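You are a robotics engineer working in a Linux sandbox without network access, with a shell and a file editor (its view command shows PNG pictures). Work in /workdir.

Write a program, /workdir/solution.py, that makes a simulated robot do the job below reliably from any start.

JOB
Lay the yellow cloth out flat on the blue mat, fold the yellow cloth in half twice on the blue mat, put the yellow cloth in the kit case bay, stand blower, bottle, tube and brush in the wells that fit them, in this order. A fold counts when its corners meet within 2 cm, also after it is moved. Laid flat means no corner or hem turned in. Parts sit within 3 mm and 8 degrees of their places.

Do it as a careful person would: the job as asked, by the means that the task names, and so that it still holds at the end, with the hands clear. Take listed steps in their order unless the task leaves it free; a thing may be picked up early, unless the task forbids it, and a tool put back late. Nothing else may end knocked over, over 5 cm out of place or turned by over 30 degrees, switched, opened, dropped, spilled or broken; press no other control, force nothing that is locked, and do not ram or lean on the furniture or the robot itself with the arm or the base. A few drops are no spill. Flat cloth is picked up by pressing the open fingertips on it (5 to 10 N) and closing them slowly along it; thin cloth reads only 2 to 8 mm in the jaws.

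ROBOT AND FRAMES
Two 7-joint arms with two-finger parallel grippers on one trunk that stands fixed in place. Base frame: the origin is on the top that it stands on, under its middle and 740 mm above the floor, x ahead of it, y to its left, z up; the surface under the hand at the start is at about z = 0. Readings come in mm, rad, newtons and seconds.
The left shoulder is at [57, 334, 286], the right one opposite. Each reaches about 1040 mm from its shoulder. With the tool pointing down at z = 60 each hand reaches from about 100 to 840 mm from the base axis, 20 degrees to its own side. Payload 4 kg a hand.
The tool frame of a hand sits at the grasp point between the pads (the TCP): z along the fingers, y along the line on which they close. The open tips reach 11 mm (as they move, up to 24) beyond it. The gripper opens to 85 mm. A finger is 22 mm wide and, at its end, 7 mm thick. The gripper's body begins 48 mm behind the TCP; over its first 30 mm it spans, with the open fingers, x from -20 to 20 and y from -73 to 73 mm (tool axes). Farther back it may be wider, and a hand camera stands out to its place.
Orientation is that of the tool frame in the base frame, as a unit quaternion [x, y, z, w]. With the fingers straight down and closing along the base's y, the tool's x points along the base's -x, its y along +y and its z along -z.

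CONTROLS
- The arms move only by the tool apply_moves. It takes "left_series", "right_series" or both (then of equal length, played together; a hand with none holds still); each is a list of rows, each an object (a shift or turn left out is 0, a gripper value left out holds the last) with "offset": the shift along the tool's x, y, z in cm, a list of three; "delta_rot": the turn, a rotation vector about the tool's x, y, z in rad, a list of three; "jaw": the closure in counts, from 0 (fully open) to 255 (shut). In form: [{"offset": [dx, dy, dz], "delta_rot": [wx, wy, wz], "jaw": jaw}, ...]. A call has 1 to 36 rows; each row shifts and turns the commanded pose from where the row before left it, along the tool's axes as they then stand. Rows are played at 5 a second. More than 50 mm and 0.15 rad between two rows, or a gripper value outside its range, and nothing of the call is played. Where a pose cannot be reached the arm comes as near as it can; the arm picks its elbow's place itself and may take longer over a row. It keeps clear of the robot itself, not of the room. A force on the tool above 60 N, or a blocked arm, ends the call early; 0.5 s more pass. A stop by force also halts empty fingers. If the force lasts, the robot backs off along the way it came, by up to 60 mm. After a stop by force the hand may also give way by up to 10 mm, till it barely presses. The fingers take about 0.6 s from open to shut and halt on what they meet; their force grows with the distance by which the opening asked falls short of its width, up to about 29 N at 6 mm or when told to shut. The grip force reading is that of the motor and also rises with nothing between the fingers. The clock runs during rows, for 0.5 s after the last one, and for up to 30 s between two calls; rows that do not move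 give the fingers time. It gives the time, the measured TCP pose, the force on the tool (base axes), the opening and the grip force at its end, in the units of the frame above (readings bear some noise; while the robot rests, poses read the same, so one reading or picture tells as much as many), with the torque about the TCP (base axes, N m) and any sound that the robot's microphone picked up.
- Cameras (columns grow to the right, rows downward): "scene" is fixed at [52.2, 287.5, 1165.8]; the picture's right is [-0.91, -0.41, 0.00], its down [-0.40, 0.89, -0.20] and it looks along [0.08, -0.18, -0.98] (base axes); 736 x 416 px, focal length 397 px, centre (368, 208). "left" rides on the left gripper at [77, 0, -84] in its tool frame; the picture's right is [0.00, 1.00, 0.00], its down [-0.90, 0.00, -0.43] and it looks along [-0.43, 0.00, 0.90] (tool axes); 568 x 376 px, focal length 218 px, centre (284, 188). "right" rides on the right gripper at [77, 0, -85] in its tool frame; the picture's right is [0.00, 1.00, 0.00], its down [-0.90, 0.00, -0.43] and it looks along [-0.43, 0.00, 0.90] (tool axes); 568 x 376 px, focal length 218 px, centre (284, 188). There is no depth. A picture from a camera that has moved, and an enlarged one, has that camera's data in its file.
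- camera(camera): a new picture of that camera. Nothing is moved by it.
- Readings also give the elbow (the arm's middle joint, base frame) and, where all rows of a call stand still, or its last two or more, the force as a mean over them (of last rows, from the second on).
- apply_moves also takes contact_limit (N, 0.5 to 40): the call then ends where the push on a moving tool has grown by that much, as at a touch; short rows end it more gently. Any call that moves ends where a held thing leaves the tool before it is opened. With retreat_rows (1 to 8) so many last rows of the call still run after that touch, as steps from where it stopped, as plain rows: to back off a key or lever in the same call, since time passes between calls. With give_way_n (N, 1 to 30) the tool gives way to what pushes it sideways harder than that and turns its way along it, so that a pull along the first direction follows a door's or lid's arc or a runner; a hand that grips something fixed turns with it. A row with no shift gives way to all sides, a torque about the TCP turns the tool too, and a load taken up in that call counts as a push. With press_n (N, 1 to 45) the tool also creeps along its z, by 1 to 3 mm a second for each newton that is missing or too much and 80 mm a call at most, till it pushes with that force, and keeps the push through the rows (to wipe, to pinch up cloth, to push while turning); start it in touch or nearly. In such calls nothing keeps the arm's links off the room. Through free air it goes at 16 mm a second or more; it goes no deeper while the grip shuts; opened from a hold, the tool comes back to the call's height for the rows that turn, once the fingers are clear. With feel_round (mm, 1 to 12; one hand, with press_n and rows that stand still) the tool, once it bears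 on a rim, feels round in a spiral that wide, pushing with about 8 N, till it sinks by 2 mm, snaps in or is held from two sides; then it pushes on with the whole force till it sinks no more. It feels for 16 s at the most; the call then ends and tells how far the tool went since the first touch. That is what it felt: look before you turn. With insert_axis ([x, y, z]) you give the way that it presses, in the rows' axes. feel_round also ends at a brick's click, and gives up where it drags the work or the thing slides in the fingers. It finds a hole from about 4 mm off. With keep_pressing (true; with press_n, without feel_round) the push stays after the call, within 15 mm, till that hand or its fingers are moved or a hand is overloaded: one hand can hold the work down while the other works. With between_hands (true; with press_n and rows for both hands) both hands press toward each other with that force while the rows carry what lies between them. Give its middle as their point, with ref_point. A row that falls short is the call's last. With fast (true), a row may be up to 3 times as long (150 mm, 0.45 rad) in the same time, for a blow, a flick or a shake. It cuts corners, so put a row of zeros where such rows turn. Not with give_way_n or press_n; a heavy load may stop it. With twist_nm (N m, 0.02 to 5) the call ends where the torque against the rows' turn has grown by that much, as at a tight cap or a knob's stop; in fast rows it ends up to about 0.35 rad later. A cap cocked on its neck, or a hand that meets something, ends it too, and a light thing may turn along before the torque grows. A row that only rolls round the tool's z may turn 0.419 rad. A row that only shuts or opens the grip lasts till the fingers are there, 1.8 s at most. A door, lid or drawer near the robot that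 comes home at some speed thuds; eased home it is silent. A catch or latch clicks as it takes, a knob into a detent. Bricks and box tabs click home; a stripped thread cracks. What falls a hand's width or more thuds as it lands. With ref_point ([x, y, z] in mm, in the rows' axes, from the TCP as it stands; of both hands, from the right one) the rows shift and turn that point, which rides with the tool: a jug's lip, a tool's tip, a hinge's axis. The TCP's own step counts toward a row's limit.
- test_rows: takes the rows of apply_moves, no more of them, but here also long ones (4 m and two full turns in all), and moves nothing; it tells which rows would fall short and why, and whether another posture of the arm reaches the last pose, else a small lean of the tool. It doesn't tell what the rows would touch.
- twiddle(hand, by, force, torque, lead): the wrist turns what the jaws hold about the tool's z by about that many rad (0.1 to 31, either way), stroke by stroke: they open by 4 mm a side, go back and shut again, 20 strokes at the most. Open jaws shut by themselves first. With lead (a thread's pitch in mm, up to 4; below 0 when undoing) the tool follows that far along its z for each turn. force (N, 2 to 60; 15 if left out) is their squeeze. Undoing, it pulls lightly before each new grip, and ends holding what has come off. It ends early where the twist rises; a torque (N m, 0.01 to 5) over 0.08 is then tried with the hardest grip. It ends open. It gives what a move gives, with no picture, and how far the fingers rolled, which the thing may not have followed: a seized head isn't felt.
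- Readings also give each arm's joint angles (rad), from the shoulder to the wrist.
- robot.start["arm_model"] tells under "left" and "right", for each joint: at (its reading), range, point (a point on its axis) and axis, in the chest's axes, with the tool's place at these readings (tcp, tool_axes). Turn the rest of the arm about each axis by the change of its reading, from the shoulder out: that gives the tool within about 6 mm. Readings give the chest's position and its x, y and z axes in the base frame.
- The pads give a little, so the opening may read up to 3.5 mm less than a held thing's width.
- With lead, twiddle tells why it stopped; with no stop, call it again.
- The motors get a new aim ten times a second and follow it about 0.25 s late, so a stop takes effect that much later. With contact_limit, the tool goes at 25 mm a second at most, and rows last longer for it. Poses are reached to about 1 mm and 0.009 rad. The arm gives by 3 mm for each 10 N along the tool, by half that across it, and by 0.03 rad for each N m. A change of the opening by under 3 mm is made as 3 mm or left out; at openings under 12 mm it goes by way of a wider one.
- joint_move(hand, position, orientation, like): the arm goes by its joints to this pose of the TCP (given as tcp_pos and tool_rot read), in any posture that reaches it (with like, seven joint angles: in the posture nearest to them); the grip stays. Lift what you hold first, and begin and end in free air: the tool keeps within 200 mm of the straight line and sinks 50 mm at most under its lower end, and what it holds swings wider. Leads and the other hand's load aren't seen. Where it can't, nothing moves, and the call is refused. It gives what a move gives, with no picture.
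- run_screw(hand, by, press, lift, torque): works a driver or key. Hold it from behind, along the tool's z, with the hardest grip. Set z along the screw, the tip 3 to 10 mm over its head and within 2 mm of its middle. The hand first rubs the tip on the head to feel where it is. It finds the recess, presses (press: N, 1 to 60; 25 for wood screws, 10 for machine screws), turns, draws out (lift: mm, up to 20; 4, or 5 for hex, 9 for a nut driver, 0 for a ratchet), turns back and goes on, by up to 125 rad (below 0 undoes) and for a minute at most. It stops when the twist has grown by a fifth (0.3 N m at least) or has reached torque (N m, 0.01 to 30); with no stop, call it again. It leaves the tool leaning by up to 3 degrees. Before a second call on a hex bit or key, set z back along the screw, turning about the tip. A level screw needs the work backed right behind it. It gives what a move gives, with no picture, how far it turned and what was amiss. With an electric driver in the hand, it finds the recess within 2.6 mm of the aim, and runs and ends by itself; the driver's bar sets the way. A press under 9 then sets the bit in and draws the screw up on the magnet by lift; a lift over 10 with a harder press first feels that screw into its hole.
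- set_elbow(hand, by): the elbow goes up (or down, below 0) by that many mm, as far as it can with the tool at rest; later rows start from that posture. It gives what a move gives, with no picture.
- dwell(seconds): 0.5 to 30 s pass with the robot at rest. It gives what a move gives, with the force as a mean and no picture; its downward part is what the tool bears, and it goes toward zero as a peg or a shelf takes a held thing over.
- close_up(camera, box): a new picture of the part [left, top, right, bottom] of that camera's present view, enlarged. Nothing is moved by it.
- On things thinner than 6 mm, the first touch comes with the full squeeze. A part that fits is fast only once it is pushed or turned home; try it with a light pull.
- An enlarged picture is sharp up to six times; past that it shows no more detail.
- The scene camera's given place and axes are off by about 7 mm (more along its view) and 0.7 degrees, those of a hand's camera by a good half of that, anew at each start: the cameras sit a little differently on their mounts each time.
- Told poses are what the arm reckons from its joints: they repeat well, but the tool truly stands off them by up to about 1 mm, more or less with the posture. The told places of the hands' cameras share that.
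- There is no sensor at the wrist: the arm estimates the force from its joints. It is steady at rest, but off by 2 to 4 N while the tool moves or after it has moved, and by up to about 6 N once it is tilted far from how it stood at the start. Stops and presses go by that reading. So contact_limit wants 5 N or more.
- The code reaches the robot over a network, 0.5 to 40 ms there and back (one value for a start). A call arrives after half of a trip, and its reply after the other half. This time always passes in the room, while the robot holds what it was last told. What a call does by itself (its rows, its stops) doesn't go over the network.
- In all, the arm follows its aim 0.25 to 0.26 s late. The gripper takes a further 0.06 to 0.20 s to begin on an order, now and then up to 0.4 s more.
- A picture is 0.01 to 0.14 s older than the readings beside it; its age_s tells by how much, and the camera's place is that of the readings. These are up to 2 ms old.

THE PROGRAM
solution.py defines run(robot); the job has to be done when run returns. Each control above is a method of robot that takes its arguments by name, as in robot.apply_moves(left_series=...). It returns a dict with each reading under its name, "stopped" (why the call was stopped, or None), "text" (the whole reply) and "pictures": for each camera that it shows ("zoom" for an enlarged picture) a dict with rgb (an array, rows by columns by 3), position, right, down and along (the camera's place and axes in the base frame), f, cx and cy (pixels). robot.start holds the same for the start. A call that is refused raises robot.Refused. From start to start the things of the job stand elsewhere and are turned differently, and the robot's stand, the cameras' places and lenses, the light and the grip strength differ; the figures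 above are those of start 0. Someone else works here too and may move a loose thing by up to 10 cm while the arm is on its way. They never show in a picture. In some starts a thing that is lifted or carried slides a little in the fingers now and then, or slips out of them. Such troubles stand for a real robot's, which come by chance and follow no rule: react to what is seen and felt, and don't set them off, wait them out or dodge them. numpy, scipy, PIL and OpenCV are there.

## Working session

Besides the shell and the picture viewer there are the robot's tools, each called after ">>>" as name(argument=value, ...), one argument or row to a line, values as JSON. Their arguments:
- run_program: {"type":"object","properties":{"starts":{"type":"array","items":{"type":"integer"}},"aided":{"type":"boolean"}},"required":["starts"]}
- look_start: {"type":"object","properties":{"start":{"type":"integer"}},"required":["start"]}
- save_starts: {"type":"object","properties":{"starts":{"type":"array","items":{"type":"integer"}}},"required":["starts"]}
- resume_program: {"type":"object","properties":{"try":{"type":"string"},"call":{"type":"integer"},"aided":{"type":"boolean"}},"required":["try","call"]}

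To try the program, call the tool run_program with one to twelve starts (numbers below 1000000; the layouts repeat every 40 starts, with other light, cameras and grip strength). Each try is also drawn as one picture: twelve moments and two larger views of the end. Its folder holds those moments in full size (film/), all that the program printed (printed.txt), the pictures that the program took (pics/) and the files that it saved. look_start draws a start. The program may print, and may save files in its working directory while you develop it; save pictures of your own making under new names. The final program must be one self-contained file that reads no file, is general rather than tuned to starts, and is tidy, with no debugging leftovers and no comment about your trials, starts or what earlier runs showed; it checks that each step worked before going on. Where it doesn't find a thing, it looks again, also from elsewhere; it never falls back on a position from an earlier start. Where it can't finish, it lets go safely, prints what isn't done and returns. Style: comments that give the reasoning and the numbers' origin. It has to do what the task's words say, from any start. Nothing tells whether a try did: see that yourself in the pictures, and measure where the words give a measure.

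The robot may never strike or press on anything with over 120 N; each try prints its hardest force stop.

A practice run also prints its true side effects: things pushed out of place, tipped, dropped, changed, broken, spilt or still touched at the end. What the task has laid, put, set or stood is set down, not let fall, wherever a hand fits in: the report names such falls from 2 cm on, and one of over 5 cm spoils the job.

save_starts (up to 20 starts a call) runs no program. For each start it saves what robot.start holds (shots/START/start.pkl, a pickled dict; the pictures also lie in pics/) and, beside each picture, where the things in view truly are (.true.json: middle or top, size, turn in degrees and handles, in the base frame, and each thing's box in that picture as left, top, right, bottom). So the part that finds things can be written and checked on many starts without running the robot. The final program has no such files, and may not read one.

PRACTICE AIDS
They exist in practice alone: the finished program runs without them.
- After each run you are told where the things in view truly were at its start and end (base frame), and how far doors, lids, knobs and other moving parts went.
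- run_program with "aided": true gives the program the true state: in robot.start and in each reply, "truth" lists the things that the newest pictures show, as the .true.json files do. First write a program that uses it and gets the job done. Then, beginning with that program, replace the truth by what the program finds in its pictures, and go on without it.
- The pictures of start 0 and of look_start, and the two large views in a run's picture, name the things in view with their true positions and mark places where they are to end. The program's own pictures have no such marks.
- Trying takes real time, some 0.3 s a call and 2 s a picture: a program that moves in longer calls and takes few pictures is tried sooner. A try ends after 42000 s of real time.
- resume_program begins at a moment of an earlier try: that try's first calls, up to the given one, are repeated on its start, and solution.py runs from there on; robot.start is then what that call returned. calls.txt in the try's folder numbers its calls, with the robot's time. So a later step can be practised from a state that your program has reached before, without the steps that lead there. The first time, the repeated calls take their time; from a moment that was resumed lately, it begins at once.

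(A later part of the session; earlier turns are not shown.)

```bash
cd /workdir; cat dev/core.py; cat dev/e22.py; cat dev/lib3.py
```

```text
from dataclasses import dataclass, replace
from functools import cached_property
import itertools
import re

import cv2
import numpy as np
from scipy import ndimage
from scipy.optimize import least_squares
from scipy.spatial.distance import cdist
from scipy.spatial.transform import Rotation

# Lengths are in mm and angles in degrees, in the base frame, unless a name says otherwise.

HANDS = ("left", "right")
SIDE = {"left": 1, "right": -1}
OTHER = {"left": "right", "right": "left"}
UP = np.array([0.0, 0.0, 1.0])
TOOL_DOWN = np.diag([-1.0, 1.0, -1.0])
JAW_MAX, HALF_FINGER = 85.0, 11.0
ROW_S, ROW_RAD, CALL_ROWS = 0.2, 0.14, 36  # apply_moves' row time and limits, the turn with a margin
FULL_SPEED = 240.0                         # mm/s: 48 of the 50 mm allowed in a row

# From arm_model: the wrist lies 310 behind the TCP; with these links and the elbow's
# stop at 145 degrees it can be 243 to 735 from the shoulder. A margin is kept at both ends.
SHOULDER = {hand: np.array([60.0, 330.0 * SIDE[hand], 286.0]) for hand in HANDS}
UPPER_ARM, FOREARM, WRIST_BACK = 421.0, 314.0, 310.0
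WRIST_NEAR, WRIST_FAR = 256.0, 712.0
WRIST_BEND, WRIST_ROLL = 110.0, 165.0  # the last two joints stop at 117 and 175


class Trouble(Exception):
    """A step did not work; the message says what was seen or felt."""


def unit(vector):
    return np.asarray(vector, float) / max(np.linalg.norm(vector), 1e-9)


def heading(angle):
    return np.array([np.cos(np.radians(angle)), np.sin(np.radians(angle))])


def bearing(vector):
    return float(np.degrees(np.arctan2(vector[1], vector[0])))


def wrap(angle):
    return (angle + 180.0) % 360.0 - 180.0


def left_of(vector):
    return np.array([-vector[1], vector[0]])


def at_height(xy, z):
    xy = np.asarray(xy, float)[..., :2]
    return np.concatenate([xy, np.full(xy.shape[:-1] + (1,), float(z))], axis=-1)


def tip_reach(opening):
    """How far the tips stand beyond the TCP: an arc through the stated 11 (open) and 24 (shut)."""
    return 24.4 - 57.0 + np.sqrt(57.0 ** 2 - (opening / 2 - 5.0) ** 2)


# ---------------------------------------------------------------- moving the arms


@dataclass(frozen=True, eq=False)
class Pose:
    """A hand's pose. At yaw 0 it closes along y, with its camera toward the robot; yaw is not
    wrapped, so that a turn never crosses the wrist's stop. lean points where the wrist leans to."""
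    pos: np.ndarray
    yaw: float
    lean: np.ndarray = (0.0, 0.0)

    def __post_init__(self):
        object.__setattr__(self, "pos", np.array(self.pos, float))
        object.__setattr__(self, "lean", np.array(self.lean, float))

    @cached_property
    def axes(self):
        lean = Rotation.from_rotvec([-self.lean[1], self.lean[0], 0.0], degrees=True)
        return (lean * Rotation.from_euler("z", self.yaw, degrees=True)).as_matrix() @ TOOL_DOWN

    @property
    def wrist(self):
        return self.pos - WRIST_BACK * self.axes[:, 2]

    def moved(self, shift):
        return replace(self, pos=self.pos + shift)

    def raised(self, by):
        return self.moved([0.0, 0.0, by])

    def toward(self, other, share):
        return Pose(self.pos + share * (other.pos - self.pos), self.yaw + share * (other.yaw - self.yaw),
                    self.lean + share * (other.lean - self.lean))


def tilted(pos, yaw, tilt):
    """A pose tilted about the closing line, with the camera on the upper side."""
    return Pose(pos, yaw, tilt * heading(yaw))


def middle_yaw(hand, pose):
    """The yaw at which the last joint is at zero: the camera then faces away from the shoulder."""
    return bearing(pose.wrist - SHOULDER[hand]) + 180.0 * SIDE[hand]


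def unwound(hand, pose):
    """The same pose, its yaw counted within the wrist's range."""
    middle = middle_yaw(hand, pose)
    return replace(pose, yaw=middle + wrap(pose.yaw - middle))


def forearm(hand, pose):
    """The direction from the elbow, in its highest place, to the wrist."""
    reach = pose.wrist - SHOULDER[hand]
    span = np.linalg.norm(reach)
    share = np.clip((span ** 2 + FOREARM ** 2 - UPPER_ARM ** 2) / (2 * span * FOREARM), -1, 1)
    return share * reach / span - np.sqrt(1 - share ** 2) * unit(UP - reach * reach[2] / span ** 2)


def plain_posture(hand, pose):
    """The seven joint angles at which the arm takes this pose within one upright plane."""
    azimuth, lower, tool = bearing(pose.wrist - SHOULDER[hand]), forearm(hand, pose), pose.axes[:, 2]
    upper, hinge = unit(pose.wrist - FOREARM * lower - SHOULDER[hand]), at_height(heading(azimuth + 90), 0)

    def angle(first, second, axis):
        return np.degrees(np.arctan2(np.linalg.det([first, second, axis]), first @ second))

    bend, roll = unit(np.cross(lower, tool)), middle_yaw(hand, pose) - pose.yaw
    roll += wrap(angle(bend, -pose.axes[:, 1], tool) - roll)
    return np.array([-SIDE[hand] * azimuth, angle(UP, upper, hinge), 0, angle(upper, lower, hinge),
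                     SIDE[hand] * angle(hinge, bend, lower), angle(lower, tool, bend), SIDE[hand] * roll])


def in_reach(hand, pose):
    """Whether the arm takes this pose in its plain posture, with all joints well within their ranges."""
    return (WRIST_NEAR < np.linalg.norm(pose.wrist - SHOULDER[hand]) < WRIST_FAR
            and bool(np.all(np.abs(plain_posture(hand, pose)[5:]) < (WRIST_BEND, WRIST_ROLL))))


def row_between(old, new):
    return {"offset": (old.axes.T @ (new.pos - old.pos) / 10).tolist(),
            "delta_rot": Rotation.from_matrix(old.axes.T @ new.axes).as_rotvec().tolist()}


def hand_balls(pose, opening):
    """The hand and wrist as balls (middles, radii), measured in the other hand's pictures."""
    finger = [(x, side * (opening / 2 + 3.5), tip_reach(opening) - back, 5.5)
              for x in (-6, 6) for back in (5.5, 15, 25, 35) for side in (-1, 1)]
    links = [(0, side * y, z, radius) for side in (-1, 1)
             for y, z, radius in ((opening / 2 + 14, -20, 17), (opening / 4 + 30, -45, 21), (46, -68, 23))]
    body = [(0, 0, -70, 32), (0, 0, -110, 42), (82, 0, -98, 22), (50, 0, -100, 24), (-34, 0, -98, 27),
            (52, 25, -148, 33), (52, -25, -148, 33)] + [(0, 0, z, 52) for z in range(-160, -320, -50)]
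    balls = np.array(finger + links + body, float)
    return pose.pos + balls[:, :3] @ pose.axes.T, balls[:, 3]


def gap_between(first, second):
    """The least gap between two sets of balls."""
    return float(np.min(cdist(first[0], second[0]) - first[1][:, None] - second[1]))


def hands_gap(poses, opening):
    """The gap between the hands. The robot itself holds their points 178 behind the TCP about 140 apart."""
    wrists = [poses[hand].pos - 178 * poses[hand].axes[:, 2] for hand in HANDS]
    return min(np.linalg.norm(wrists[0] - wrists[1]) - 140,
               gap_between(*(hand_balls(poses[hand], opening) for hand in HANDS)))


def arms_gap(poses):
    """The gap between the forearms, which the robot keeps about 140 apart."""
    left, right = (poses[hand].wrist - np.linspace(0, FOREARM, 9)[:, None] * forearm(hand, poses[hand]) for hand in HANDS)
    return cdist(left, right).min() - 140


def along_way(first, last, pitch=40.0):
    """Both hands' poses along a straight stretch, about pitch mm (or half as many degrees) apart."""
    length = max(max(np.linalg.norm(last[hand].pos - first[hand].pos), 2 * abs(last[hand].yaw - first[hand].yaw))
                 for hand in last)
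    return [{**first, **{hand: first[hand].toward(last[hand], share) for hand in last}}
            for share in np.linspace(0, 1, int(length / pitch) + 2)[1:]]


@dataclass
class Step:
    """One straight stretch for one or both hands; the jaws go evenly to their new opening."""
    poses: dict = None
    jaws: dict = None
    speed: float = FULL_SPEED
    rows: int = 1


class Arms:
    """Turns absolute poses into apply_moves' relative rows and keeps the newest readings."""

    def __init__(self, robot):
        self.robot = robot
        self.readings = dict(robot.start)
        self.aim, self.jaw = {}, {}
        for hand in HANDS:
            self.aim[hand] = self.first_pose(hand)
            self.jaw[hand] = self.width(hand)

    def first_pose(self, hand):
        pose = self.measured(hand, 0.0)
        last_joint = np.degrees(self.readings[hand + "_joint angles"][6])
        return self.measured(hand, middle_yaw(hand, pose) - SIDE[hand] * last_joint)

    def measured(self, hand, near_yaw):
        axes = Rotation.from_quat(self.readings[hand + "_tool_rot"]).as_matrix()
        back = -axes[:, 2]
        lean = unit(back[:2]) * np.degrees(np.arctan2(np.linalg.norm(back[:2]), back[2]))
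        upright = Rotation.from_rotvec([lean[1], -lean[0], 0.0], degrees=True).as_matrix() @ axes
        yaw = near_yaw + wrap(bearing(-upright[:, 0]) - near_yaw)
        return Pose(self.readings[hand + "_tcp_pos"], yaw, lean)

    def pose(self, hand):
        return self.measured(hand, self.aim[hand].yaw)

    def width(self, hand):
        return self.readings[hand + "_width"]

    def force(self, hand):
        return np.array(self.readings[hand + "_ft_force"], float)

    def winding(self, hand):
        """How far the first and third joints have wound away from the plain posture."""
        off = np.degrees(self.readings[hand + "_joint angles"]) - plain_posture(hand, self.pose(hand))
        return np.abs(off[[0, 2]]).max()

    def unwind(self, hand):
        """Brings the arm back to its plain posture, if it can. The hand ends where it began."""
        pose = self.pose(hand)
        log('unwind', hand, round(self.winding(hand)))
        try:
            self.readings.update(self.robot.joint_move(
                hand=hand, position=pose.pos.tolist(), orientation=Rotation.from_matrix(pose.axes).as_quat().tolist(),
                like=np.radians(plain_posture(hand, pose)).tolist()))
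        except self.robot.Refused as refusal:
            print("The arm keeps its posture:", refusal)
        self.aim[hand] = self.pose(hand)

    def rows_for(self, steps, hands):
        """The rows of these steps, each with the aims and openings that it leads to."""
        aim, jaw, rows = dict(self.aim), dict(self.jaw), []
        for step in steps:
            first, first_jaw = dict(aim), dict(jaw)
            goal, count = {**aim, **(step.poses or {})}, step.rows
            for hand in hands:
                shift = np.linalg.norm(goal[hand].pos - aim[hand].pos)
                marks = [aim[hand].toward(goal[hand], share).axes for share in np.linspace(0, 1, 5)]
                turn = 4 * max(Rotation.from_matrix(a.T @ b).magnitude() for a, b in zip(marks, marks[1:]))
                count = max(count, int(np.ceil(shift / (step.speed * ROW_S))), int(np.ceil(turn / ROW_RAD)))
            for share in np.arange(1, count + 1) / count:
                row = {}
                for hand in hands:
                    new = first[hand].toward(goal[hand], share)
                    row[hand], aim[hand] = row_between(aim[hand], new), new
                    if hand in (step.jaws or {}):
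                        jaw[hand] = first_jaw[hand] + share * (step.jaws[hand] - first_jaw[hand])
                        row[hand]["jaw"] = int(np.clip(round(255 * (1 - jaw[hand] / JAW_MAX)), 0, 255))
                rows.append((row, dict(aim), dict(jaw)))
        return rows

    def move(self, *steps, **options):
        """Plays the steps. Returns why they ended early, or None."""
        hands = [hand for hand in HANDS if any(hand in {**(s.poses or {}), **(s.jaws or {})} for s in steps)]
        rows = self.rows_for(steps, hands)
        for first in range(0, len(rows), CALL_ROWS):
            part = rows[first:first + CALL_ROWS]
            series = {hand + "_series": [row[hand] for row, *_ in part] for hand in hands}
            reply = self.robot.apply_moves(**series, **options)
            self.readings.update(reply)
            short = next((line for line in reply["text"].splitlines() if "out of reach" in line), None)
            cause = reply["stopped"] or short
            last = re.search(r"row (\d+)", reply["text"]) if cause else None
            _, self.aim, self.jaw = part[min(int(last.group(1)), len(part)) - 1 if last else -1]
            for hand in hands:
                # Rows add to the robot's own aim, which is known only from the readings after a
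                # stop. Pressed on something the tool stands off its aim, so no reading is taken then.
                seen = self.pose(hand)
                astray = np.linalg.norm(seen.pos - self.aim[hand].pos) > 1.5 and seen.pos[2] > 75
                if cause or astray or "press_n" in options:
                    self.aim[hand] = seen
            if cause:
                return cause
        return None

    def go(self, *steps, **options):
        """Plays steps that have to run to their end."""
        cause = self.move(*steps, **options)
        if cause:
            raise Trouble(f"a move ended early: {cause}")

    def settle(self, *steps):
        """Plays steps that end in free air and rests there, so that pictures and readings agree."""
        self.go(*steps, Step(rows=2))
        for hand in steps[-1].poses:
            self.aim[hand] = replace(self.aim[hand], pos=self.pose(hand).pos)

    def can_follow(self, way):
        """Asks the robot whether the hands can go through these poses from where they are."""
        aim, series = dict(self.aim), {hand: [] for hand in HANDS if any(hand in poses for poses in way)}
        for poses in way:
            first, goal = dict(aim), {**aim, **poses}
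            count = int(max(abs(goal[hand].yaw - aim[hand].yaw) for hand in series) // 60) + 1
            for share, hand in itertools.product(np.arange(1, count + 1) / count, series):
                new = first[hand].toward(goal[hand], share)
                series[hand].append(row_between(aim[hand], new))
                aim[hand] = new
        try:
            text = self.robot.test_rows(**{hand + "_series": rows for hand, rows in series.items()})["text"]
        except self.robot.Refused:
            return False
        return "every row is in reach" in text and "fall short" not in text
def flip(c,o,V):
    s,a=c.site,c.arms
    pinch=Pinch(V.get('w',42),bite=-6,layers=2);depth=pinch.depth
    edge,goal=o.side(180),o.side(0);marks=edge_marks(edge,pinch);pts=np.array([m.point for m in marks]);out=-goal.inward
    span=np.linalg.norm(pts[0]-pts[1])-1;mid=goal.middle+(depth+V.get('short',5))*goal.inward
    end=at_height(np.array([mid+k*span/2*goal.along for k in(1,-1)]),0)
    st=[pts+(1-np.cos(t))/2*(end-pts)+V.get('h',85)*np.sin(t)*UP for t in np.radians([0,20,45,70,90,110,135,155,172,180])]
    way=c.pair_way(marks,st,pinch,-90)
    poses,widths=c.take(o,way,pinch);both(s,'pinched',())
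    if min(widths.values())<2.4: both(s,'fail');raise Done()
    lean=V.get('lean',0);path=[{h:holding(tips_of(p),p.yaw,p.lean+lean*min(1,max(0,(i-3)/4))*out) for h,p in q.items()} for i,q in enumerate(way.poses[1:])]
    E=path[-1];z=4.5
    a.go(*(Step(p,speed=90) for p in path[:-1]),Step(shifted(E,z=z+2),speed=40),Step(rows=2));both(s,'landed')
    w=44
    a.go(Step(shifted(E,(w/2-4)*out,z-2),dict.fromkeys(HANDS,w),rows=5),Step(rows=3));both(s,'open')
    a.go(Step(shifted(E,(w/2+depth+12)*out,z-2),speed=35),Step(shifted(E,(w/2+depth+12)*out,70)),Step(rows=2));both(s,'swept')
def stow2(c,outline):
    s=c.site;case,edge,depth=s.case,outline.side(0),SCOOP_FOUR.depth
    way=c.trailing_way(edge_marks(edge,SCOOP_FOUR),SCOOP_FOUR,bearing(-edge.inward),CLOTH/2-depth+12,case.place(BAY_MIDDLE+[CLOTH/4-depth,0]),case.turn,135)
    poses,widths=c.take(outline,way,SCOOP_FOUR);both(s,'scooped',())
    end=c.trail(way,poses);c.unscoop(end,heading(case.turn),SCOOP_FOUR,4);both(s,'stowed')
@guarded
def run(r):
    V=variant();s=site_for(r);c=Cloth(s);o=cached_look(c,'strip11');flip(c,o,V)
    if cdist(SPY.corners(),SPY.corners()).max()<25:
        c.stage=STRIP;o=c.look();log('STAGE',c.stage_of(o));stow2(c,o)
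def variant():
    import fcntl
    with open('/workdir/dev/state/queue','r+') as f:
        fcntl.flock(f,fcntl.LOCK_EX);L=f.read().strip().split('\n');f.seek(0);f.truncate();f.write('\n'.join(L[1:])+'\n')
    v=eval('dict('+L[0]+')');log('VARIANT',v,time.strftime('%X'));return v
SHOTS=[]
def shot(s,hand,box=None,w=500):
    v=s.eyes.look(hand,box) if box is not None else s.eyes.look(hand)
    im=v.picture['rgb'];im=cv2.resize(im,(w,w*376//568),interpolation=cv2.INTER_AREA)
    SHOTS.append(im);rows=[SHOTS[i:i+2]+[im*0]*(2-len(SHOTS[i:i+2])) for i in range(0,len(SHOTS),2)]
    cv2.imwrite('side.png',np.vstack([np.hstack(r) for r in rows])[...,::-1]);return v
def arc_pinch(c,poses,opening,slide=(0,0),to=0,step=5,depth=None):
    depth=PRESS if depth is None else depth
    P=lambda w:{h:p.moved(at_height(-np.asarray(slide)*w/opening,-(depth[h] if isinstance(depth,dict) else depth))+(tip_reach(0)-tip_reach(w))*p.axes[:,2]) for h,p in poses.items()}
    a=c.arms;a.go(Step(shifted(P(opening),z=13),speed=120),Step(P(opening),speed=30),Step(rows=2))
    log('F',[R0(a.force(h)) for h in poses],[R0(a.readings[h+'_wrist_torque'],2) for h in poses],'z',R0([(a.pose(h).pos+tip_reach(opening)*a.pose(h).axes[:,2]-tips_of(poses[h]))[2] for h in poses],2),'lean',[R0(a.pose(h).lean-poses[h].lean,2) for h in poses])
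    a.go(*(Step(P(w),dict.fromkeys(poses,w)) for w in np.linspace(opening,to,int((opening-to)/step)+1)[1:]),Step(rows=2),Step(shifted(P(to),z=7),speed=30),Step(rows=2))
    log('pinch',[a.width(h) for h in poses]);return {h:a.width(h) for h in poses}
def cached_look(c,key):
    f=f'/workdir/dev/state/outline_{key}.pkl'
    if os.path.exists(f):
        o=Outline.__new__(Outline);o.__dict__.update(pickle.load(open(f,'rb')));return o
    o=c.look();pickle.dump({k:getattr(o,k) for k in('mask','low','z','area','line','middle')},open(f,'wb'));return o
def both(s,tag,hands=HANDS):
    for h in hands: shot(s,h,w=400)
    SPY.peek();log(tag,SPY.cloth(),SPY.spreadof(),R0(tips_of(s.arms.pose('left'))),[s.arms.width(h) for h in HANDS])
```

```bash
cd /workdir; sed -n 272,314p dev/cloth.py; cat dev/spy.py; cat dev/survey.py
```

```text
        stations += [station(end + at_height(far * back, z), 1)
                     for far, z in ((run, hang), (run - 0.3 * hang, 0.76 * hang), (30, 25), (8, 8), (0, 0))]
        return self.pair_way(marks, stations, pinch, least_lean)

    def take(self, outline, way, pinch):
        """Pinches the cloth at the way's marks, after a last look from just above. Returns the
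        hands' poses there and their openings, or None if they can't go that way after all."""
        slide, poses = self.slide_of(pinch, way.marks["left"]), {}
        for limit in (30, 10):
            self.site.unwind(limit)
            self.site.travel(shifted(way.poses[0], -slide, 70), pinch.opening)
            if self.arms.can_follow(way.poses):
                break
        else:
            return None
        log('way', round(way.cost), [(round(p.yaw), round(p.lean @ heading(p.yaw))) for q in (way.poses[0], way.poses[-1]) for p in q.values()])
        for hand, mark in way.marks.items():
            shift = outline.shift_in(self.site.eyes.look(hand, box_round(mark.rim, 55, 0, 5)), mark.rim + 8 * mark.inward)
            if shift is None:
                raise Trouble("the cloth is no longer where it was")
            shift, pose = shift + outline.rim(mark.rim, mark.inward) * mark.inward, way.poses[0][hand]
            poses[hand] = pose.moved(at_height(shift, 0))
            if not self.has_room(hand, poses[hand].moved(at_height(-slide, 0)), pinch.opening + 4, 5):
                return None
        return poses, self.scoop(poses, way.marks, pinch) if pinch.layers > 1 else self.pinch(poses, pinch.opening, slide)

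    def trail(self, way, taken):
        """Carries the cloth along the way, from the poses in which it was taken. Returns the last poses."""
        more = np.linalg.norm(span_of(taken)) - np.linalg.norm(span_of(way.poses[0])) - SLACK
        path = [spaced(poses, more) for poses in way.poses[1:]]
        self.arms.go(*(Step(poses, speed=150) for poses in path[:-4]), Step(rows=4))
        if DEBUG: SPY.peek(); log('hanging', [self.arms.width(h) for h in HANDS], SPY.spreadof())
        self.arms.go(*(Step(poses, speed=speed) for poses, speed in zip(path[-4:-1], (110, 140, 70))))
        return path[-1]

    def let_fall_over(self, poses, outward, layers):
        """Lets go of a crease. It stands up between the fingers, so the rear ones then push it over."""
        ahead, z = heading(outward), 0.8 * layers
        self.arms.go(Step(shifted(poses, z=z), speed=40), Step(shifted(poses, 9 * ahead, z), dict.fromkeys(HANDS, 18), rows=3),
                     Step(rows=1), Step(shifted(poses, 28 * ahead, z + 7), speed=40), Step(shifted(poses, 30 * ahead, 80)))

    # ------------------------------------------------------------ laying it flat

import time,pickle,os,traceback,builtins
NAMES={'blower':'air blower','bottle':'lens fluid bottle','tube':'swab tube','brush':'lens brush'}
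ROUNDS=12;STOP=None;DEBUG=True
class Done(Exception): pass
class Spy:
    """dev wrapper: logs notable replies and keeps the truth"""
    def __init__(s,robot):
        global SPY;SPY=s
        s._r=robot;s.Refused=robot.Refused;s.start=dict(robot.start);s.truth={};s.clock=0;s.n=0;s.stages=[];s.troubles=[];s.k=0;s.pics=0
        s.resumed=s.start.get('clock',1)>0
        if s.resumed:
            s.start.update(s.dwell(seconds=.5))
            s.start['pictures']={c:s.camera(camera=c)['pictures'][c] for c in('scene','left','right')}
        s.note(s.start)
    def note(s,r):
        for t in r.get('truth') or []: s.truth[t['name']]=t
        s.clock=r.get('clock',s.clock)
    def __getattr__(s,k):
        f=getattr(s._r,k)
        def g(**kw):
            s.n+=1
            r=f(**kw);s.note(r)
            if k in('apply_moves','dwell','joint_move','set_elbow'):
                extra=[l[:170] for l in r['text'].split('\n') if not l.startswith(('left_','right_','chest','clock','left joints','right joints')) and 'changed by as much' not in l and 'so far' not in l]
                if extra: log('   !',extra)
            if k=='test_rows' and ('every row is in reach' not in r['text'] or 'fall short' in r['text']): log('   test:',r['text'][:260].replace('\n',' '))
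            return r
        return g
    def peek(s):
        if s.truth: s.camera(camera='scene')
    def cloth(s):
        t=s.truth.get('yellow cloth')
        return '' if t is None else f"{np.array(t['own_corners']).astype(int).tolist()} top {t['top_z']:.0f} open {t['lies_open']}".replace(', ',',')
    def spreadof(s):
        if 'yellow cloth' not in s.truth: return ''
        D=cdist(s.corners(),s.corners());pair=min(max(D[0,1],D[2,3]),max(D[0,3],D[1,2]))
        return f'MISS1 {pair:.0f}'*int(pair<80)+f' MISS2 {D.max():.0f}'*int(D.max()<140)
    def corners(s): return np.array(s.truth['yellow cloth']['own_corners'])
    def check_stop(s,c):
        if STOP and STOP(c): raise Done()
def log(*a):
    with open('log.txt','a') as f: builtins.print(f'#{SPY.n} {SPY.clock:.0f}s',*a,file=f)
def print(*a): log('PRINT',*a);SPY.troubles.append(' '.join(map(str,a)))
def R0(x,d=0): return str(np.round(np.array(x,float),d).tolist() if d else np.round(np.array(x,float)).astype(int).tolist()).replace(' ','')
def miss(t):
    u=SPY.truth.get(NAMES[t.name])
    return '' if u is None else 'err'+R0(t.point(t.height/2)-u['centre'],1)+(f"tilt{u['tilt']}" if u['tilt'] else '')
def true_hold(hold,pose): return miss(hold.thing(pose))
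def true_well(name,well):
    u=SPY.truth.get('kit case')
    return '' if u is None else R0(well-Case(np.array(u['centre'][:2]),u['yaw']-90).well(name),1)
def dump_hold(views,hold,pose):
    ims=[]
    for v in views:
        im=v.picture['rgb'].copy()
        for p in v.project(hold.thing(pose).rims.reshape(-1,3)): cv2.circle(im,tuple(int(x) for x in np.clip(p,-9999,9999)),0,(255,255,0),1)
        ims.append(cv2.resize(im,(426,282)))
    cv2.imwrite(f'hold{SPY.n:03d}.jpg',np.hstack(ims)[...,::-1])
def dump(o,c,scale=1.2):
    half=max(np.ptp(o.line,axis=0).max()/2+25,130);scale=240/half;mid=(o.line.min(0)+o.line.max(0))/2
    pts=grid(mid-half,mid+half,1/scale)[::-1,::-1];v=o.views[0];name=f'o{SPY.k:02d}';SPY.k+=1
    im=np.ascontiguousarray(np.dstack([v.sample(v.picture['rgb'][...,k],at_height(pts,o.z)) for k in range(3)]).astype(np.uint8))
    px=lambda p:tuple(int(round(v)) for v in((pts[0,0]-p[:2])*scale)[::-1])
    for p in o.line[::4]: cv2.circle(im,px(p),0,(255,255,255),1)
    for e,f in o.hems: cv2.line(im,px(e.start-5*e.inward),px(e.end-5*e.inward),(0,255,0),1)
    if 'yellow cloth' in SPY.truth:
        for q in SPY.corners(): cv2.circle(im,px(q),3,(255,0,255),1)
    cv2.putText(im,f'{o.area/9e4:.2f} #{SPY.n}',(3,44),0,.6,(255,255,255),1)
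    cv2.imwrite(name+'.png',im[...,::-1]);log('look',name)
    pickle.dump([(v.camera,dict(v.picture),SITE.eyes.mounts[v.camera]) for v in o.views]+[SPY.truth.get('yellow cloth')],open(name+'.pkl','wb'))
def key_of(r): return '/workdir/dev/state/%.3f.pkl'%r.start['pictures']['scene']['position'].sum()
def keep(s):
    pickle.dump((s.eyes.mounts,(s.case.centre,s.case.turn),s.far,s.right),open(key_of(s.robot),'wb'))
def site_for(r):
    global SITE
    SITE=s=Site(r)
    if r.resumed: s.eyes.mounts,c,s.far,s.right=pickle.load(open(key_of(r),'rb'));s.case=Case(*c)
    else: s.survey();keep(s)
    return s
NS=[0]
def dump_scan(grip,views):
    pickle.dump((grip,[(y,v.camera,dict(v.picture),SITE.eyes.mounts[v.camera]) for y,v in views.items()],SPY.truth.get('yellow cloth')),open(f'scan{NS[0]}.pkl','wb'));NS[0]+=1
def guarded(f):
    def run(robot):
        r=Spy(robot)
        try: f(r);end='ok'
        except Done: end='stop'
        except Exception as e: log(traceback.format_exc());end=repr(e)[:150]
        builtins.print(end,f'{r.clock:.0f}s stages',''.join(map(str,r.stages)),'troubles',len(r.troubles))
    return run
# ---------------------------------------------------------------- the survey


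CRUISE = 190.0  # TCP height at which fingers and camera pass over the tallest thing, the blower (116)
# The mast's foot and the arms' bases, as stacks of balls.
POSTS = (np.array([(x, y, z) for x, y in ((0, 0), (60, 330), (60, -330)) for z in range(0, 200, 30)], float),
         np.repeat([68.0, 55.0, 55.0], 7))


class Site:
    """The robot with what it has learnt of the table: the case, the mat's edges and the cameras' corrections."""

    def __init__(self, robot):
        self.robot = robot
        self.arms = Arms(robot)
        self.eyes = Eyes(robot, self.arms)
        self.case, self.far, self.right = None, None, None
        self.things, self.stood = {}, []  # by name; the names of those that stand in their wells

    def others(self, but):
        return [POSTS] + [thing.balls for name, thing in self.things.items() if name != but]

    def clearance(self, balls, but=None):
        """The least gap between these balls and the case's walls, the robot's posts and the things."""
        middles, radii = balls
        local = self.case.local(middles)
        outside = np.linalg.norm(np.maximum(np.abs(local) - CASE_HALF, 0), axis=1)
        inside = np.maximum(np.min(BAY_HALF - np.abs(local - BAY_MIDDLE), axis=1), 0)
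        walls = np.hypot(outside + inside, np.maximum(middles[:, 2] - CASE_TOP, 0))
        return min(np.min(walls - radii), *(gap_between(balls, other) for other in self.others(but)))

    def over_case(self):
        """A pose from which the left camera has all wells in sight, ahead of its fingers."""
        return tilted([370, self.case.centre[1] + 125, 390], 90, 25)

    def follow_case(self, view):
        """Checks in a whole view that the case is where it was, and finds it anew if it isn't."""
        empty = [name for name in WELLS if name not in self.stood] or list(WELLS)[-1:]
        wells = measure_wells(view, self.case, empty)
        if len(wells) < min(len(empty), 2):
            case, match = match_case(view, self.case.turn + np.arange(-32, 33, 2))
            log('case anew', R0(case.centre), case.turn, round(match, 2))
            if match > 0.45 and np.abs(case.outline() - self.case.outline()).max() > 6:
                self.move_case(fit_case(case, measure_wells(view, case, empty)))

    def move_case(self, case):
        self.case = case
        self.things.update({name: standing(name, case.well(name), CASE_FLOOR) for name in self.stood})

    def lookout(self, y, reaches):
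        """Poses from which the cameras look down on the mat from either side of y. Each sees 420 mm
        toward the other and 60 the other way, where its fingers begin. From x = 380 on, the
        upper arms lean forward, away from where the first joint winds."""
        return {hand: tilted([x, y + 195 * SIDE[hand], 380], 70 * SIDE[hand], 25) for hand, x in zip(HANDS, reaches)}

    def way_to(self, goal, opening=JAW_MAX):
        """A way through the air to these poses on which the empty hands keep apart; None if there is none."""
        now = self.arms.aim
        goal = {**now, **goal}
        high = {hand: now[hand].raised(max(CRUISE - now[hand].pos[2], 0)) for hand in HANDS}
        over = {hand: goal[hand].raised(max(CRUISE - goal[hand].pos[2], 0)) for hand in HANDS}

        def apart(poses):
            between = (poses["left"].pos - poses["right"].pos) * [1, 1, 0]
            shift = unit(between) * max(380 - np.linalg.norm(between), 0) / 2
            return {hand: poses[hand].moved(SIDE[hand] * shift) for hand in HANDS}

        # At the ends of this line, high over the table, each hand can turn any way.
        free = {hand: Pose([420, 230 * SIDE[hand], 330], high[hand].yaw) for hand in HANDS}
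        detours = [[], [apart(over)], [apart(high)], [apart(high), apart(over)]]
        detours += [[apart(high), {**apart(high), hand: apart(over)[hand]}, apart(over)] for hand in HANDS]
        detours += [[free, {hand: replace(free[hand], yaw=over[hand].yaw) for hand in HANDS}]]
        widest = max(opening, *self.arms.jaw.values())
        least = min(4, hands_gap(high, widest) - 2, hands_gap(over, widest) - 2)
        for detour in detours:
            way = [high, *detour, over, goal]
            passed = [poses for first, last in zip(way, way[1:-1]) for poses in along_way(first, last)]
            if all(hands_gap(poses, widest) > least for poses in passed) and self.arms.can_follow(way):
                return way
        return None

    def unwind(self, limit):
        """Moves close by a shoulder wind that arm's first joint toward its stop. While it is unwound
        the hand may sink by 50 mm, so it is first lifted."""
        wound = [hand for hand in HANDS if self.arms.winding(hand) > limit]
        low = {hand: pose.raised(CRUISE + 50 - pose.pos[2]) for hand, pose in self.arms.aim.items() if pose.pos[2] < CRUISE + 45}
        if wound and low:
            self.arms.move(Step(low), Step(rows=1))
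        for hand in wound:
            self.arms.unwind(hand)

    def travel(self, goal, opening=JAW_MAX):
        for limit in (50, 12):
            self.unwind(limit)
            way = self.way_to(goal, opening)
            if way:
                self.arms.settle(Step(way[0]), *(Step(poses, dict.fromkeys(HANDS, opening)) for poses in way[1:]))
                return
        raise Trouble("no clear way was found for the hands")

    def withdraw(self):
        """Opens the jaws a little wider than they stand, and lifts the hands straight off the table."""
        self.arms.move(Step(jaws={hand: min(self.arms.width(hand) + 20, JAW_MAX) for hand in HANDS}, rows=4))
        self.arms.move(Step({hand: pose.raised(max(CRUISE - pose.pos[2], 0)) for hand, pose in self.arms.aim.items()}, speed=100))

    def find_case(self):
        for x, y in ((420, 60), (380, 160), (460, -40)):
            self.travel({hand: tilted([x, y + 140 * SIDE[hand], 330], 30 * SIDE[hand], 25) for hand in HANDS})
            views = [self.eyes.look(camera) for camera in self.eyes.mounts]
            case, match = max((match_case(view) for view in views), key=lambda result: result[1])
            if match > 0.6:
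                return case, views
        raise Trouble("the kit case wasn't found")

    def survey(self):
        """Sees the wells and the mat's edges with each hand turned several ways, which shows up the
        errors of its camera's mount: they turn with the hand, and the table doesn't."""
        case, views = self.find_case()
        strip = case.place(STRIP_MIDDLE)

        def over(dx, dy, z, yaw, tilt):
            return tilted(at_height(strip + [dx, dy], z), yaw, tilt)

        views += [self.eyes.look(camera, case.strip_box()) for camera in self.eyes.mounts]
        aside = tilted([430, strip[1] + 200, 400], 90, 25)
        for left, right, near in ((over(60, 60, 230, 75, 25), over(100, -520, 300, -100, 25), "left"),
                                  (over(50, 40, 300, 170, 12), over(100, -480, 300, -175, 15), "left"),
                                  (aside, over(20, -100, 190, -85, 30), "right"),
                                  (aside, over(70, -100, 190, -25, 10), "right")):
            self.unwind(50)
            self.arms.settle(Step({"left": left, "right": right}))
            views += [self.eyes.look(near, case.strip_box()), self.eyes.look(near)]
            if near == "left":
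                views.append(self.eyes.look("right"))
        self.case, self.far, self.right = calibrate(self.eyes, views, case)
```

```bash
cd /workdir; cat dev/parts.py
```

```text
# ---------------------------------------------------------------- handling the four things

# The TCP's height on a thing. The pads lie on its widest part, and at 30 degrees of tilt
# the fingertips end just above the case when it stands in its well.
GRIP_HEIGHT = {"blower": 54.0, "bottle": 52.0, "tube": 52.0, "brush": 55.0}
GRIP_WIDTH = {"blower": 49.0, "bottle": 30.0, "tube": 22.0, "brush": 16.0}
PLAY = 20.0       # by which the jaws open wider than a thing
SQUEEZE = 7.0     # by which they are told to shut narrower: this gives their full force
LOW = 5.0         # a carried thing's foot over the mat
LEVELS = (LOW, CASE_TOP + 11, 92.0, 128.0)  # the others clear the case, the three low things and the blower
BY_CASE = ("dark", "pale")
HOVER = 75.0      # above a grip, for a last look
PARKED = 140.0    # the band along the mat's right edge that the cloth never sweeps
WELL_YAW = -60.0  # the right hand then leans past the things that already stand in the row


@dataclass(frozen=True)
class Hold:
    """How a thing sits between the pads. They centre it and leave it three freedoms: the hand's
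    tilt at which it is upright, the TCP's height on it, and how far its axis misses the TCP."""
    hand: str
    name: str
    tilt: float
    height: float
    miss: float

    def thing(self, pose):
        across, axis = (pose.axes @ np.insert(heading(angle), 1, 0) for angle in (self.tilt, self.tilt - 90))
        return Thing(self.name, pose.pos - self.height * axis + self.miss * across, axis)

    def standing_at(self, foot, yaw):
        pose = tilted(np.zeros(3), yaw, self.tilt)
        return pose.moved(foot - self.thing(pose).foot)


def grip_on(thing, hand, yaw, tilt):
    """The pose that takes a thing, standing or lying, with this yaw and tilt, and the hold that it gives."""
    pose = unwound(hand, tilted(thing.point(GRIP_HEIGHT[thing.name] if thing.upright else 42), yaw, tilt))
    tips = (pose.pos[2] - tip_reach(GRIP_WIDTH[thing.name]) * np.cos(np.radians(tilt))
            - HALF_FINGER * abs(np.sin(np.radians(tilt))))
    pose = pose.raised(max(1.5 - tips, 0))
    axis, foot = thing.axis @ pose.axes, (thing.foot - pose.pos) @ pose.axes
    upright = bearing(axis[[0, 2]]) + 90
    return pose, Hold(hand, thing.name, upright, -foot @ axis, foot[[0, 2]] @ heading(upright))


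class Parts:
    """Moves the blower, the bottle, the tube and the brush."""

    def __init__(self, site):
        self.site, self.arms = site, site.arms
        self.cloth = None  # balls over the cloth while it lies on the mat
        self.hold, self.width, self.likeness = None, None, None  # with the opening and the agreement as gripped

    def locate(self):
        """Finds the things that aren't in their wells, from further places if need be."""
        site, views = self.site, []
        low, high = np.array([10.0, site.right]), np.array([site.far, site.case.centre[1] + 150])
        for y, reaches in ((230, (440, 380)), (270, (380, 470)), (450, (380, 380)), (600, (380, 440))):
            site.travel(site.lookout(site.right + y, reaches))
            views += [site.eyes.look(hand) for hand in HANDS]
            found = {}
            for name in (name for name in WELLS if name not in site.stood):
                thing, score = find_thing(views, name, low, high)
                if thing is not None:
                    spot = thing.point(40)[:2]
                    close = [site.eyes.look(view.camera, thing.box(35)) for view in views[-2:] if view.shows(thing.point(40))]
                    thing, score = find_thing(close, name, spot - 60, spot + 60)
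                found[name] = (thing, score)
            log('locate', {n: (t and R0(t.foot), t and bool(t.upright), round(s, 2), t and miss(t)) for n, (t, s) in found.items()})
            site.things.update({name: thing for name, (thing, score) in found.items() if score > 0.45})
            missing = [name for name, (_, score) in found.items() if score <= 0.45]
            if not missing:
                return
        raise Trouble(f"the {missing[0]} wasn't found")

    def gap(self, hand, pose, opening, name):
        """The room round the hand; its fingertips may come close to the mat."""
        middles, radii = hand_balls(pose, opening)
        return min(self.site.clearance((middles, radii), but=name), np.min((middles[:, 2] - radii)[radii > 6]) + 5)

    def grips(self, name, hands, toward, tilts):
        """The grips that keep clear of everything else, those first that have most room and turn least."""
        thing, grips = self.site.things[name], []
        if thing.upright:  # under 30 degrees the blower's nozzle would meet the gripper's body
            angles = itertools.product(range(0, 360, 15), [tilt for tilt in tilts if tilt >= 30 or name != "blower"])
        else:  # a quarter turn about the closing line is to stand it up
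            angles = [(bearing(thing.axis) + 180 * (tilt < 0), tilt) for tilt in (45, 52, -22, -32, -45)]
        for (yaw, tilt), hand in itertools.product(angles, hands):
            pose, hold = grip_on(thing, hand, yaw, tilt)
            way = [pose.raised(z) for z in (0, 25, 50, HOVER)]
            if in_reach(hand, way[0]) and in_reach(hand, way[-1]):
                room = min(self.gap(hand, step, GRIP_WIDTH[name] + PLAY, name) for step in way)
                if room > 3:
                    cost = abs(pose.yaw - toward) / 25 + abs(tilt) / 5 + 8 * (hand == "left") - min(room, 22)
                    grips.append((cost, pose, hold))
        return [grip[1:] for grip in sorted(grips, key=lambda grip: grip[0])]

    def room(self, thing):
        """The room round a thing in this place."""
        room = self.site.clearance(thing.balls, but=thing.name)
        return room if self.cloth is None else min(room, gap_between(thing.balls, self.cloth) + 9)

    def carrying_way(self, hold, start, foot, yaw):
        """Poses that take the held thing from the pose start to stand with its foot at this point. It is
        carried as low as it can be, by a detour if need be, so that a slip does least harm."""
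        end, first_tilt = hold.standing_at(foot, yaw), start.lean @ heading(start.yaw)
        least_room = min(9, self.room(hold.thing(start)) - 2)

        def carried(station, level):
            pose = tilted(at_height(station, 0), *station[2:])
            return pose.raised(level - hold.thing(pose).rims[..., 2].min())

        def free(pose):
            return (in_reach(hold.hand, pose) and self.room(hold.thing(pose)) > least_room
                    and self.gap(hold.hand, pose, GRIP_WIDTH[hold.name], hold.name) > 3)

        def levels_along(stations, below):
            levels = []
            for station in stations:
                levels.append(next((level for level in LEVELS if level < below and free(carried(station, level))), None))
                if levels[-1] is None:
                    return None
            return ndimage.maximum_filter1d(levels, 3)

        first, last, best, height = start.pos[:2], end.pos[:2], None, np.inf
        vias = [first + share * (last - first) + aside * left_of(unit(last - first))
                for aside in (0, 50, -50, 100, -100, 160, -160) for share in (0.5, 0.2, 0.8)]
        vias = [via for via in vias if 40 < via[0] < self.site.far - 20 and via[1] > self.site.right + 20]
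        # A lying thing is turned upright where it lies or, for want of room there, where it arrives.
        tilts = [hold.tilt] if hold.thing(start).upright else [hold.tilt, first_tilt]
        for via, tilt in itertools.product(vias, tilts) if free(end) else ():
            turns = np.array([(*first, start.yaw, first_tilt), (*first, start.yaw, tilt), (*via, (start.yaw + yaw) / 2, tilt),
                              (*last, yaw, tilt), (*last, yaw, hold.tilt)])
            stations = [station for old, new in zip(turns, turns[1:])  # 22 mm or 10 degrees apart
                        for station in np.linspace(old, new, int(np.ceil(np.max(np.abs(new - old) / (22, 22, 10, 10)))), endpoint=False)]
            levels = levels_along([*stations, turns[-1]], height)
            if levels is not None:
                best, height = [*map(carried, [*stations, turns[-1]], levels), end], levels.max()
                if height <= max(foot[2], LOW):
                    break
        return best

    @staticmethod
    def stand_by(hand, point):
        """A pose in which the idle hand is out of the way of the other one at this point. For the wells,
        the left upper arm has to lean away from the right wrist."""
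        if hand == "left" and point[1] > 150:
            return tilted([190, 650, 390], 150, 15)
        return tilted([430, np.clip(point[1] + 330 * SIDE[hand], -520, 500), 390], 90 * SIDE[hand], 25)

    def pick(self, name, pose, hold):
        """Takes a last look from above the grip, since the thing may have been moved, and grips it."""
        site, hand, thing = self.site, hold.hand, self.site.things[name]
        site.travel({hand: pose.raised(HOVER), OTHER[hand]: self.stand_by(OTHER[hand], thing.foot)}, GRIP_WIDTH[name] + PLAY)
        views = [site.eyes.look(hand, thing.box(20))]
        if thing.upright:
            seen, score = refine(views, lambda x: standing(name, x), thing.foot[:2], [3.0, 3.0])
        else:
            seen, score = refine(views, lambda x: lying(name, x[:2], x[2]),
                                 [*thing.point(40)[:2], bearing(thing.axis)], [3.0, 3.0, 6.0])
        shift = seen.point(hold.height) - thing.point(hold.height)
        log('pick', name, hand, round(pose.yaw), round(hold.tilt), R0(shift, 1), round(score, 2), miss(seen))
        if score < 0.45 or np.linalg.norm(shift) > 10:
            raise Trouble(f"the {name} is no longer where it was")
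        pose = pose.moved(shift)
        self.arms.go(Step({hand: pose.raised(15)}, speed=90), Step({hand: pose}, speed=45), Step(rows=1))
        self.arms.go(Step(jaws={hand: GRIP_WIDTH[name] - SQUEEZE}, rows=4), Step(rows=2))
        log('grip', self.arms.width(hand), self.arms.readings[hand + '_finger_force'])
        self.hold, self.width = hold, self.arms.width(hand)
        self.check_grip()
        self.likeness = agreement(self.view_of_hold(), hold.thing(self.arms.pose(hand)), BY_CASE)

    def check_grip(self):
        """Empty jaws reach the opening asked, and they close in on a thing that is slipping out."""
        hold, width = self.hold, self.arms.width(self.hold.hand)
        if not -SQUEEZE + 1 < width - GRIP_WIDTH[hold.name] < 6 or width < self.width - 2.5:
            self.hold = None
            raise Trouble(f"the {hold.name} isn't in the hand")

    def carry(self, foot, yaw):
        hand = self.hold.hand
        way = self.carrying_way(self.hold, self.arms.aim[hand], foot, yaw)
        if way is None:
            raise Trouble(f"no clear way was found for the {self.hold.name}")
        if SIDE[hand] * (foot[1] - way[0].pos[1]) < 0:  # the idle hand makes room first
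            self.arms.go(Step({OTHER[hand]: self.stand_by(OTHER[hand], foot)}))
        self.arms.settle(Step({hand: way[0]}, speed=50), *(Step({hand: pose}, speed=80) for pose in way[1:]))
        self.check_grip()

    def view_of_hold(self):
        hand = self.hold.hand
        return self.site.eyes.look(hand, self.hold.thing(self.arms.pose(hand)).box(10))

    def look_at_hold(self):
        """Measures the hold anew if the hand's camera no longer sees the thing as it was gripped.
        Returns by how far its foot has shifted sideways."""
        hold, pose, view = self.hold, self.arms.pose(self.hold.hand), self.view_of_hold()
        likeness = agreement(view, hold.thing(pose), BY_CASE)
        log('hold', round(self.likeness, 2), round(likeness, 2), 'true', true_hold(hold, pose))
        if DEBUG: dump_hold([view], hold, pose)
        if likeness > self.likeness - 0.1:
            return 0.0

        def fitted(turn):
            return refine([view], lambda x: Hold(hold.hand, hold.name, *x).thing(pose), [hold.tilt + turn, hold.height, hold.miss],
                          [4.0, 2.0, 2.0], result=lambda x: Hold(hold.hand, hold.name, *x), around_too=BY_CASE)

        new, score = max(map(fitted, (0, 14, -14, 30, -30)), key=lambda result: result[1])
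        log('HOLD CHANGED', R0([new.tilt - hold.tilt, new.height - hold.height, new.miss - hold.miss], 1), round(score, 2), true_hold(new, pose))
        if score < 0.5 * self.likeness:
            self.hold = None
            raise Trouble(f"the {hold.name} has slid out of the grip")
        if score > max(likeness + 0.08, self.likeness - 0.08):
            self.hold, self.likeness = new, score
        return np.linalg.norm((self.hold.thing(pose).foot - hold.thing(pose).foot)[:2])

    def release(self):
        hold, pose = self.hold, self.arms.aim[self.hold.hand]
        self.hold = None
        self.arms.settle(Step(jaws={hold.hand: GRIP_WIDTH[hold.name] + 14}, rows=4), Step(rows=1),
                         Step({hold.hand: pose.raised(25)}, speed=60), Step({hold.hand: pose.raised(HOVER)}, speed=120))

    def lower(self, foot, speed):
        """Lowers the held thing's foot to this point. Returns whether it met something on the way."""
        hand = self.hold.hand
        goal = self.hold.standing_at(foot, self.arms.aim[hand].yaw)
        cause = self.arms.move(Step({hand: goal}, speed=speed), contact_limit=6)
        self.check_grip()
        return cause is not None

    def seen_standing(self, hand, name, foot):
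        """Looks down on the thing that was just let go. Returns whether it stands there."""
        view = self.site.eyes.look(hand, standing(name, foot, foot[2]).box(20))
        thing, score = refine([view], lambda x: standing(name, x, foot[2]), foot[:2], [2.0, 2.0],
                              around_too=BY_CASE if foot[2] else ("dark",))
        self.site.things[name] = thing
        log('stands', name, R0(thing.foot - foot, 1), round(score, 2), miss(thing))
        return score > 0.45 and np.linalg.norm(thing.foot - foot) < 5

    def set_down(self, spot, yaw):
        """Stands the held thing on the mat."""
        hand, name = self.hold.hand, self.hold.name
        self.carry(at_height(spot, LOW), yaw)
        if self.look_at_hold():
            self.arms.go(*(Step({hand: self.hold.standing_at(at_height(spot, z), yaw)}, speed=40) for z in (15, 8)))
        self.lower(at_height(spot, -1.5), 15)
        self.release()
        if not self.seen_standing(hand, name, at_height(spot, 0)):
            raise Trouble(f"the {name} doesn't stand where it was set down")

    def parking(self, hold, start):
        """A free spot that this hold reaches, and the yaw there. While the cloth needs the mat, that is in the band
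        along its right edge, though any spot will do for standing up what has fallen. Later it is in the open."""
        site, options = self.site, []
        best, width = (95 if self.cloth else 240), (112 if self.cloth and hold.thing(start).upright else 400)
        for spot in grid((160, site.right + 47), (site.far - 44, site.right + width), 16.0).reshape(-1, 2):
            room = self.room(standing(hold.name, spot))
            if room > 25:  # next to the right shoulder it would be hard to take again
                cost = (np.linalg.norm(spot - start.pos[:2]) / 10 + abs(spot[1] - site.right - best) / 3 - min(room, 45)
                        + max(290 - spot[0], 0) / 2)
                options += [(cost + abs(turn) / 8, spot, start.yaw + turn) for turn in range(-180, 181, 30)]

        def fits(spot, yaw):
            pose = hold.standing_at(at_height(spot, 0), yaw)
            return (in_reach(hold.hand, pose) and in_reach(hold.hand, pose.raised(HOVER))
                    and min(self.gap(hold.hand, pose.raised(z), GRIP_WIDTH[hold.name] + PLAY, hold.name) for z in (0, 40)) > 10)

        places = (option[1:] for option in sorted(options, key=lambda option: option[0]) if fits(*option[1:]))
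        return next(((spot, yaw) for spot, yaw in itertools.islice(places, 4)
                     if self.carrying_way(hold, start, at_height(spot, LOW), yaw)), None)

    def can_go(self, pose, hold):
        return self.site.way_to({hold.hand: pose, OTHER[hold.hand]: self.stand_by(OTHER[hold.hand], pose.pos)}) is not None

    def park(self, name):
        for pose, hold in self.grips(name, HANDS, -90, (15, 30, 40))[:16]:
            place = self.parking(hold, pose)
            if place and self.can_go(pose, hold):
                self.pick(name, pose, hold)
                self.set_down(*place)
                return
        raise Trouble(f"no way was found to move the {name}")

    def recover(self):
        """After a step that failed: sets down what is still held, aside or else on the spot, and frees the hands."""
        def aside():
            place = self.parking(self.hold, self.arms.aim[self.hold.hand])
            if place:
                self.set_down(*place)

        def on_the_spot():
            self.lower(at_height(self.hold.thing(self.arms.aim[self.hold.hand]).foot, -2), 25)
            self.release()

        for way in (self.check_grip, aside, on_the_spot):
            try:
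                if self.hold is not None:
                    way()
            except Trouble as trouble:
                print("While letting go:", trouble)
        self.hold = None
        self.site.withdraw()

    def clear_mat(self, outline):
        """Stands the things that the cloth would sweep over aside: first the blower, which needs most room."""
        spots = grid(outline.line.min(axis=0), outline.line.max(axis=0) + 20, 20.0).reshape(-1, 2)
        middles = at_height(spots[outline.covers(spots)], 25)
        self.cloth = (middles, np.full(len(middles), 30.0))  # a heap is up to 55 high
        self.locate()
        troubles = 0
        while troubles < 6:
            in_the_way = [thing for thing in self.site.things.values() if not thing.upright
                          or thing.foot[1] + thing.radius > self.site.right + PARKED]
            if not in_the_way:
                self.cloth = None
                return
            in_the_way.sort(key=lambda thing: (thing.name != "blower", thing.foot[1]))
            try:
                self.park(in_the_way[troubles % len(in_the_way)].name)
            except Trouble as trouble:
                print("Trying again:", trouble)
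                troubles += 1
                self.recover()
                self.locate()
        raise Trouble("the mat couldn't be cleared for the cloth")

    def before_well(self, hold):
        """A point over the bay from which the hand's camera sees the well beside the held thing, and the yaw
        at which the hand has most room from there down into the well. None if it has no reach or room."""
        case, options = self.site.case, []
        well = case.well(hold.name)
        for yaw, way in itertools.product(WELL_YAW + np.arange(-28, 29, 7), (0, -20, -40)):
            point = at_height(well + 60 * heading(case.turn + way), LEVELS[1])
            feet = [point, (point + at_height(well, point[2])) / 2] + [at_height(well, z) for z in (point[2], 20, CASE_FLOOR)]
            poses = [hold.standing_at(foot, yaw) for foot in feet]
            if in_reach(hold.hand, poses[0]) and in_reach(hold.hand, poses[-1]):
                room = min(gap_between(hand_balls(pose, GRIP_WIDTH[hold.name] + 14), balls)
                           for pose in poses for balls in self.site.others(hold.name))
                if room > 4:
                    options.append((abs(yaw - WELL_YAW) / 7 - way / 20 - min(room, 12), point, yaw))
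        return min(options, key=lambda option: option[0])[1:] if options else None

    def well_grip(self, name):
        """A grip with which the right hand can take a standing thing to its well; None if there is none."""
        for tilt in (30, 36) if name == "blower" else (14, 20, 26, 31):
            place = self.before_well(Hold("right", name, tilt, GRIP_HEIGHT[name], 0))
            for pose, hold in self.grips(name, ["right"], WELL_YAW, [tilt])[:2] if place else ():
                way = self.carrying_way(hold, pose, *place)
                down = [hold.standing_at(at_height(self.site.case.well(name), z), place[1]) for z in (LEVELS[1], CASE_FLOOR)]
                start = {"left": self.stand_by("left", place[0]), "right": pose.raised(CRUISE)}
                if way and self.can_go(pose, hold) and self.arms.can_follow([start, *({"right": step} for step in way[::5] + down)]):
                    return pose, hold
        return None

    def insert(self):
        """Carries the held thing to its well, measures both, and lowers it to the well's floor."""
        site, hand, name = self.site, self.hold.hand, self.hold.name
        for _ in range(3):
            place = self.before_well(self.hold)
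            if place is None:
                raise Trouble(f"the {name}'s well is out of reach")
            self.carry(*place)
            guess = site.case.well(name)
            well = measure_well(site.eyes.look(hand, box_round(guess, WELLS[name][1] + 14, CASE_TOP, CASE_TOP)), guess, WELLS[name][1])
            if well is not None:
                break
            site.follow_case(site.eyes.look("left"))
        else:
            raise Trouble(f"the {name}'s well wasn't found")
        site.move_case(fit_case(site.case, {name: well}))
        log('well', name, R0(well - guess, 1), 'true', true_well(name, well))
        if self.look_at_hold() > 3:
            raise Trouble(f"the {name} has turned in the grip")
        self.arms.go(*(Step({hand: self.hold.standing_at(at_height(well, z), place[1])}, speed=60) for z in (LEVELS[1], CASE_TOP + 6)))
        if DEBUG: SPY.peek(); log('above', miss(standing(name, well, CASE_TOP + 5)))
        if self.lower(at_height(well, CASE_TOP - 8), 12):
            down = -UP @ self.arms.aim[hand].axes
            self.arms.move(Step({hand: self.arms.aim[hand]}, rows=5), press_n=8, feel_round=5, insert_axis=down.tolist())
            self.check_grip()
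        foot = self.hold.thing(self.arms.pose(hand)).foot
        log('entered', R0(foot - at_height(well, 0), 1), R0(self.arms.force(hand)))
        if foot[2] > CASE_TOP - 4:
            self.arms.go(Step({hand: self.arms.aim[hand].raised(20)}, speed=60))
            raise Trouble(f"the {name} didn't go into its well")
        self.lower(at_height(foot, CASE_FLOOR - 1.5), 20)
        log('seated', R0(self.hold.thing(self.arms.pose(hand)).foot - at_height(well, 0), 1), R0(self.arms.force(hand)))
        self.release()
        if not self.seen_standing(hand, name, at_height(well, CASE_FLOOR)):
            raise Trouble(f"the {name} doesn't stand in its well")
        site.stood.append(name)

    def stand(self, name):
        """Stands a thing in its well. One that has fallen, or that the right hand can't take, is first parked."""
        for _ in range(6):
            try:
                grip = self.well_grip(name) if self.site.things[name].upright else None
                if grip is None:
                    self.park(name)
                    continue
                self.pick(name, *grip)
                self.insert()
                return
            except Trouble as trouble:
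                print("Trying again:", trouble)
                self.recover()
                self.locate()
        raise Trouble(f"the {name} couldn't be stood in its well")
```

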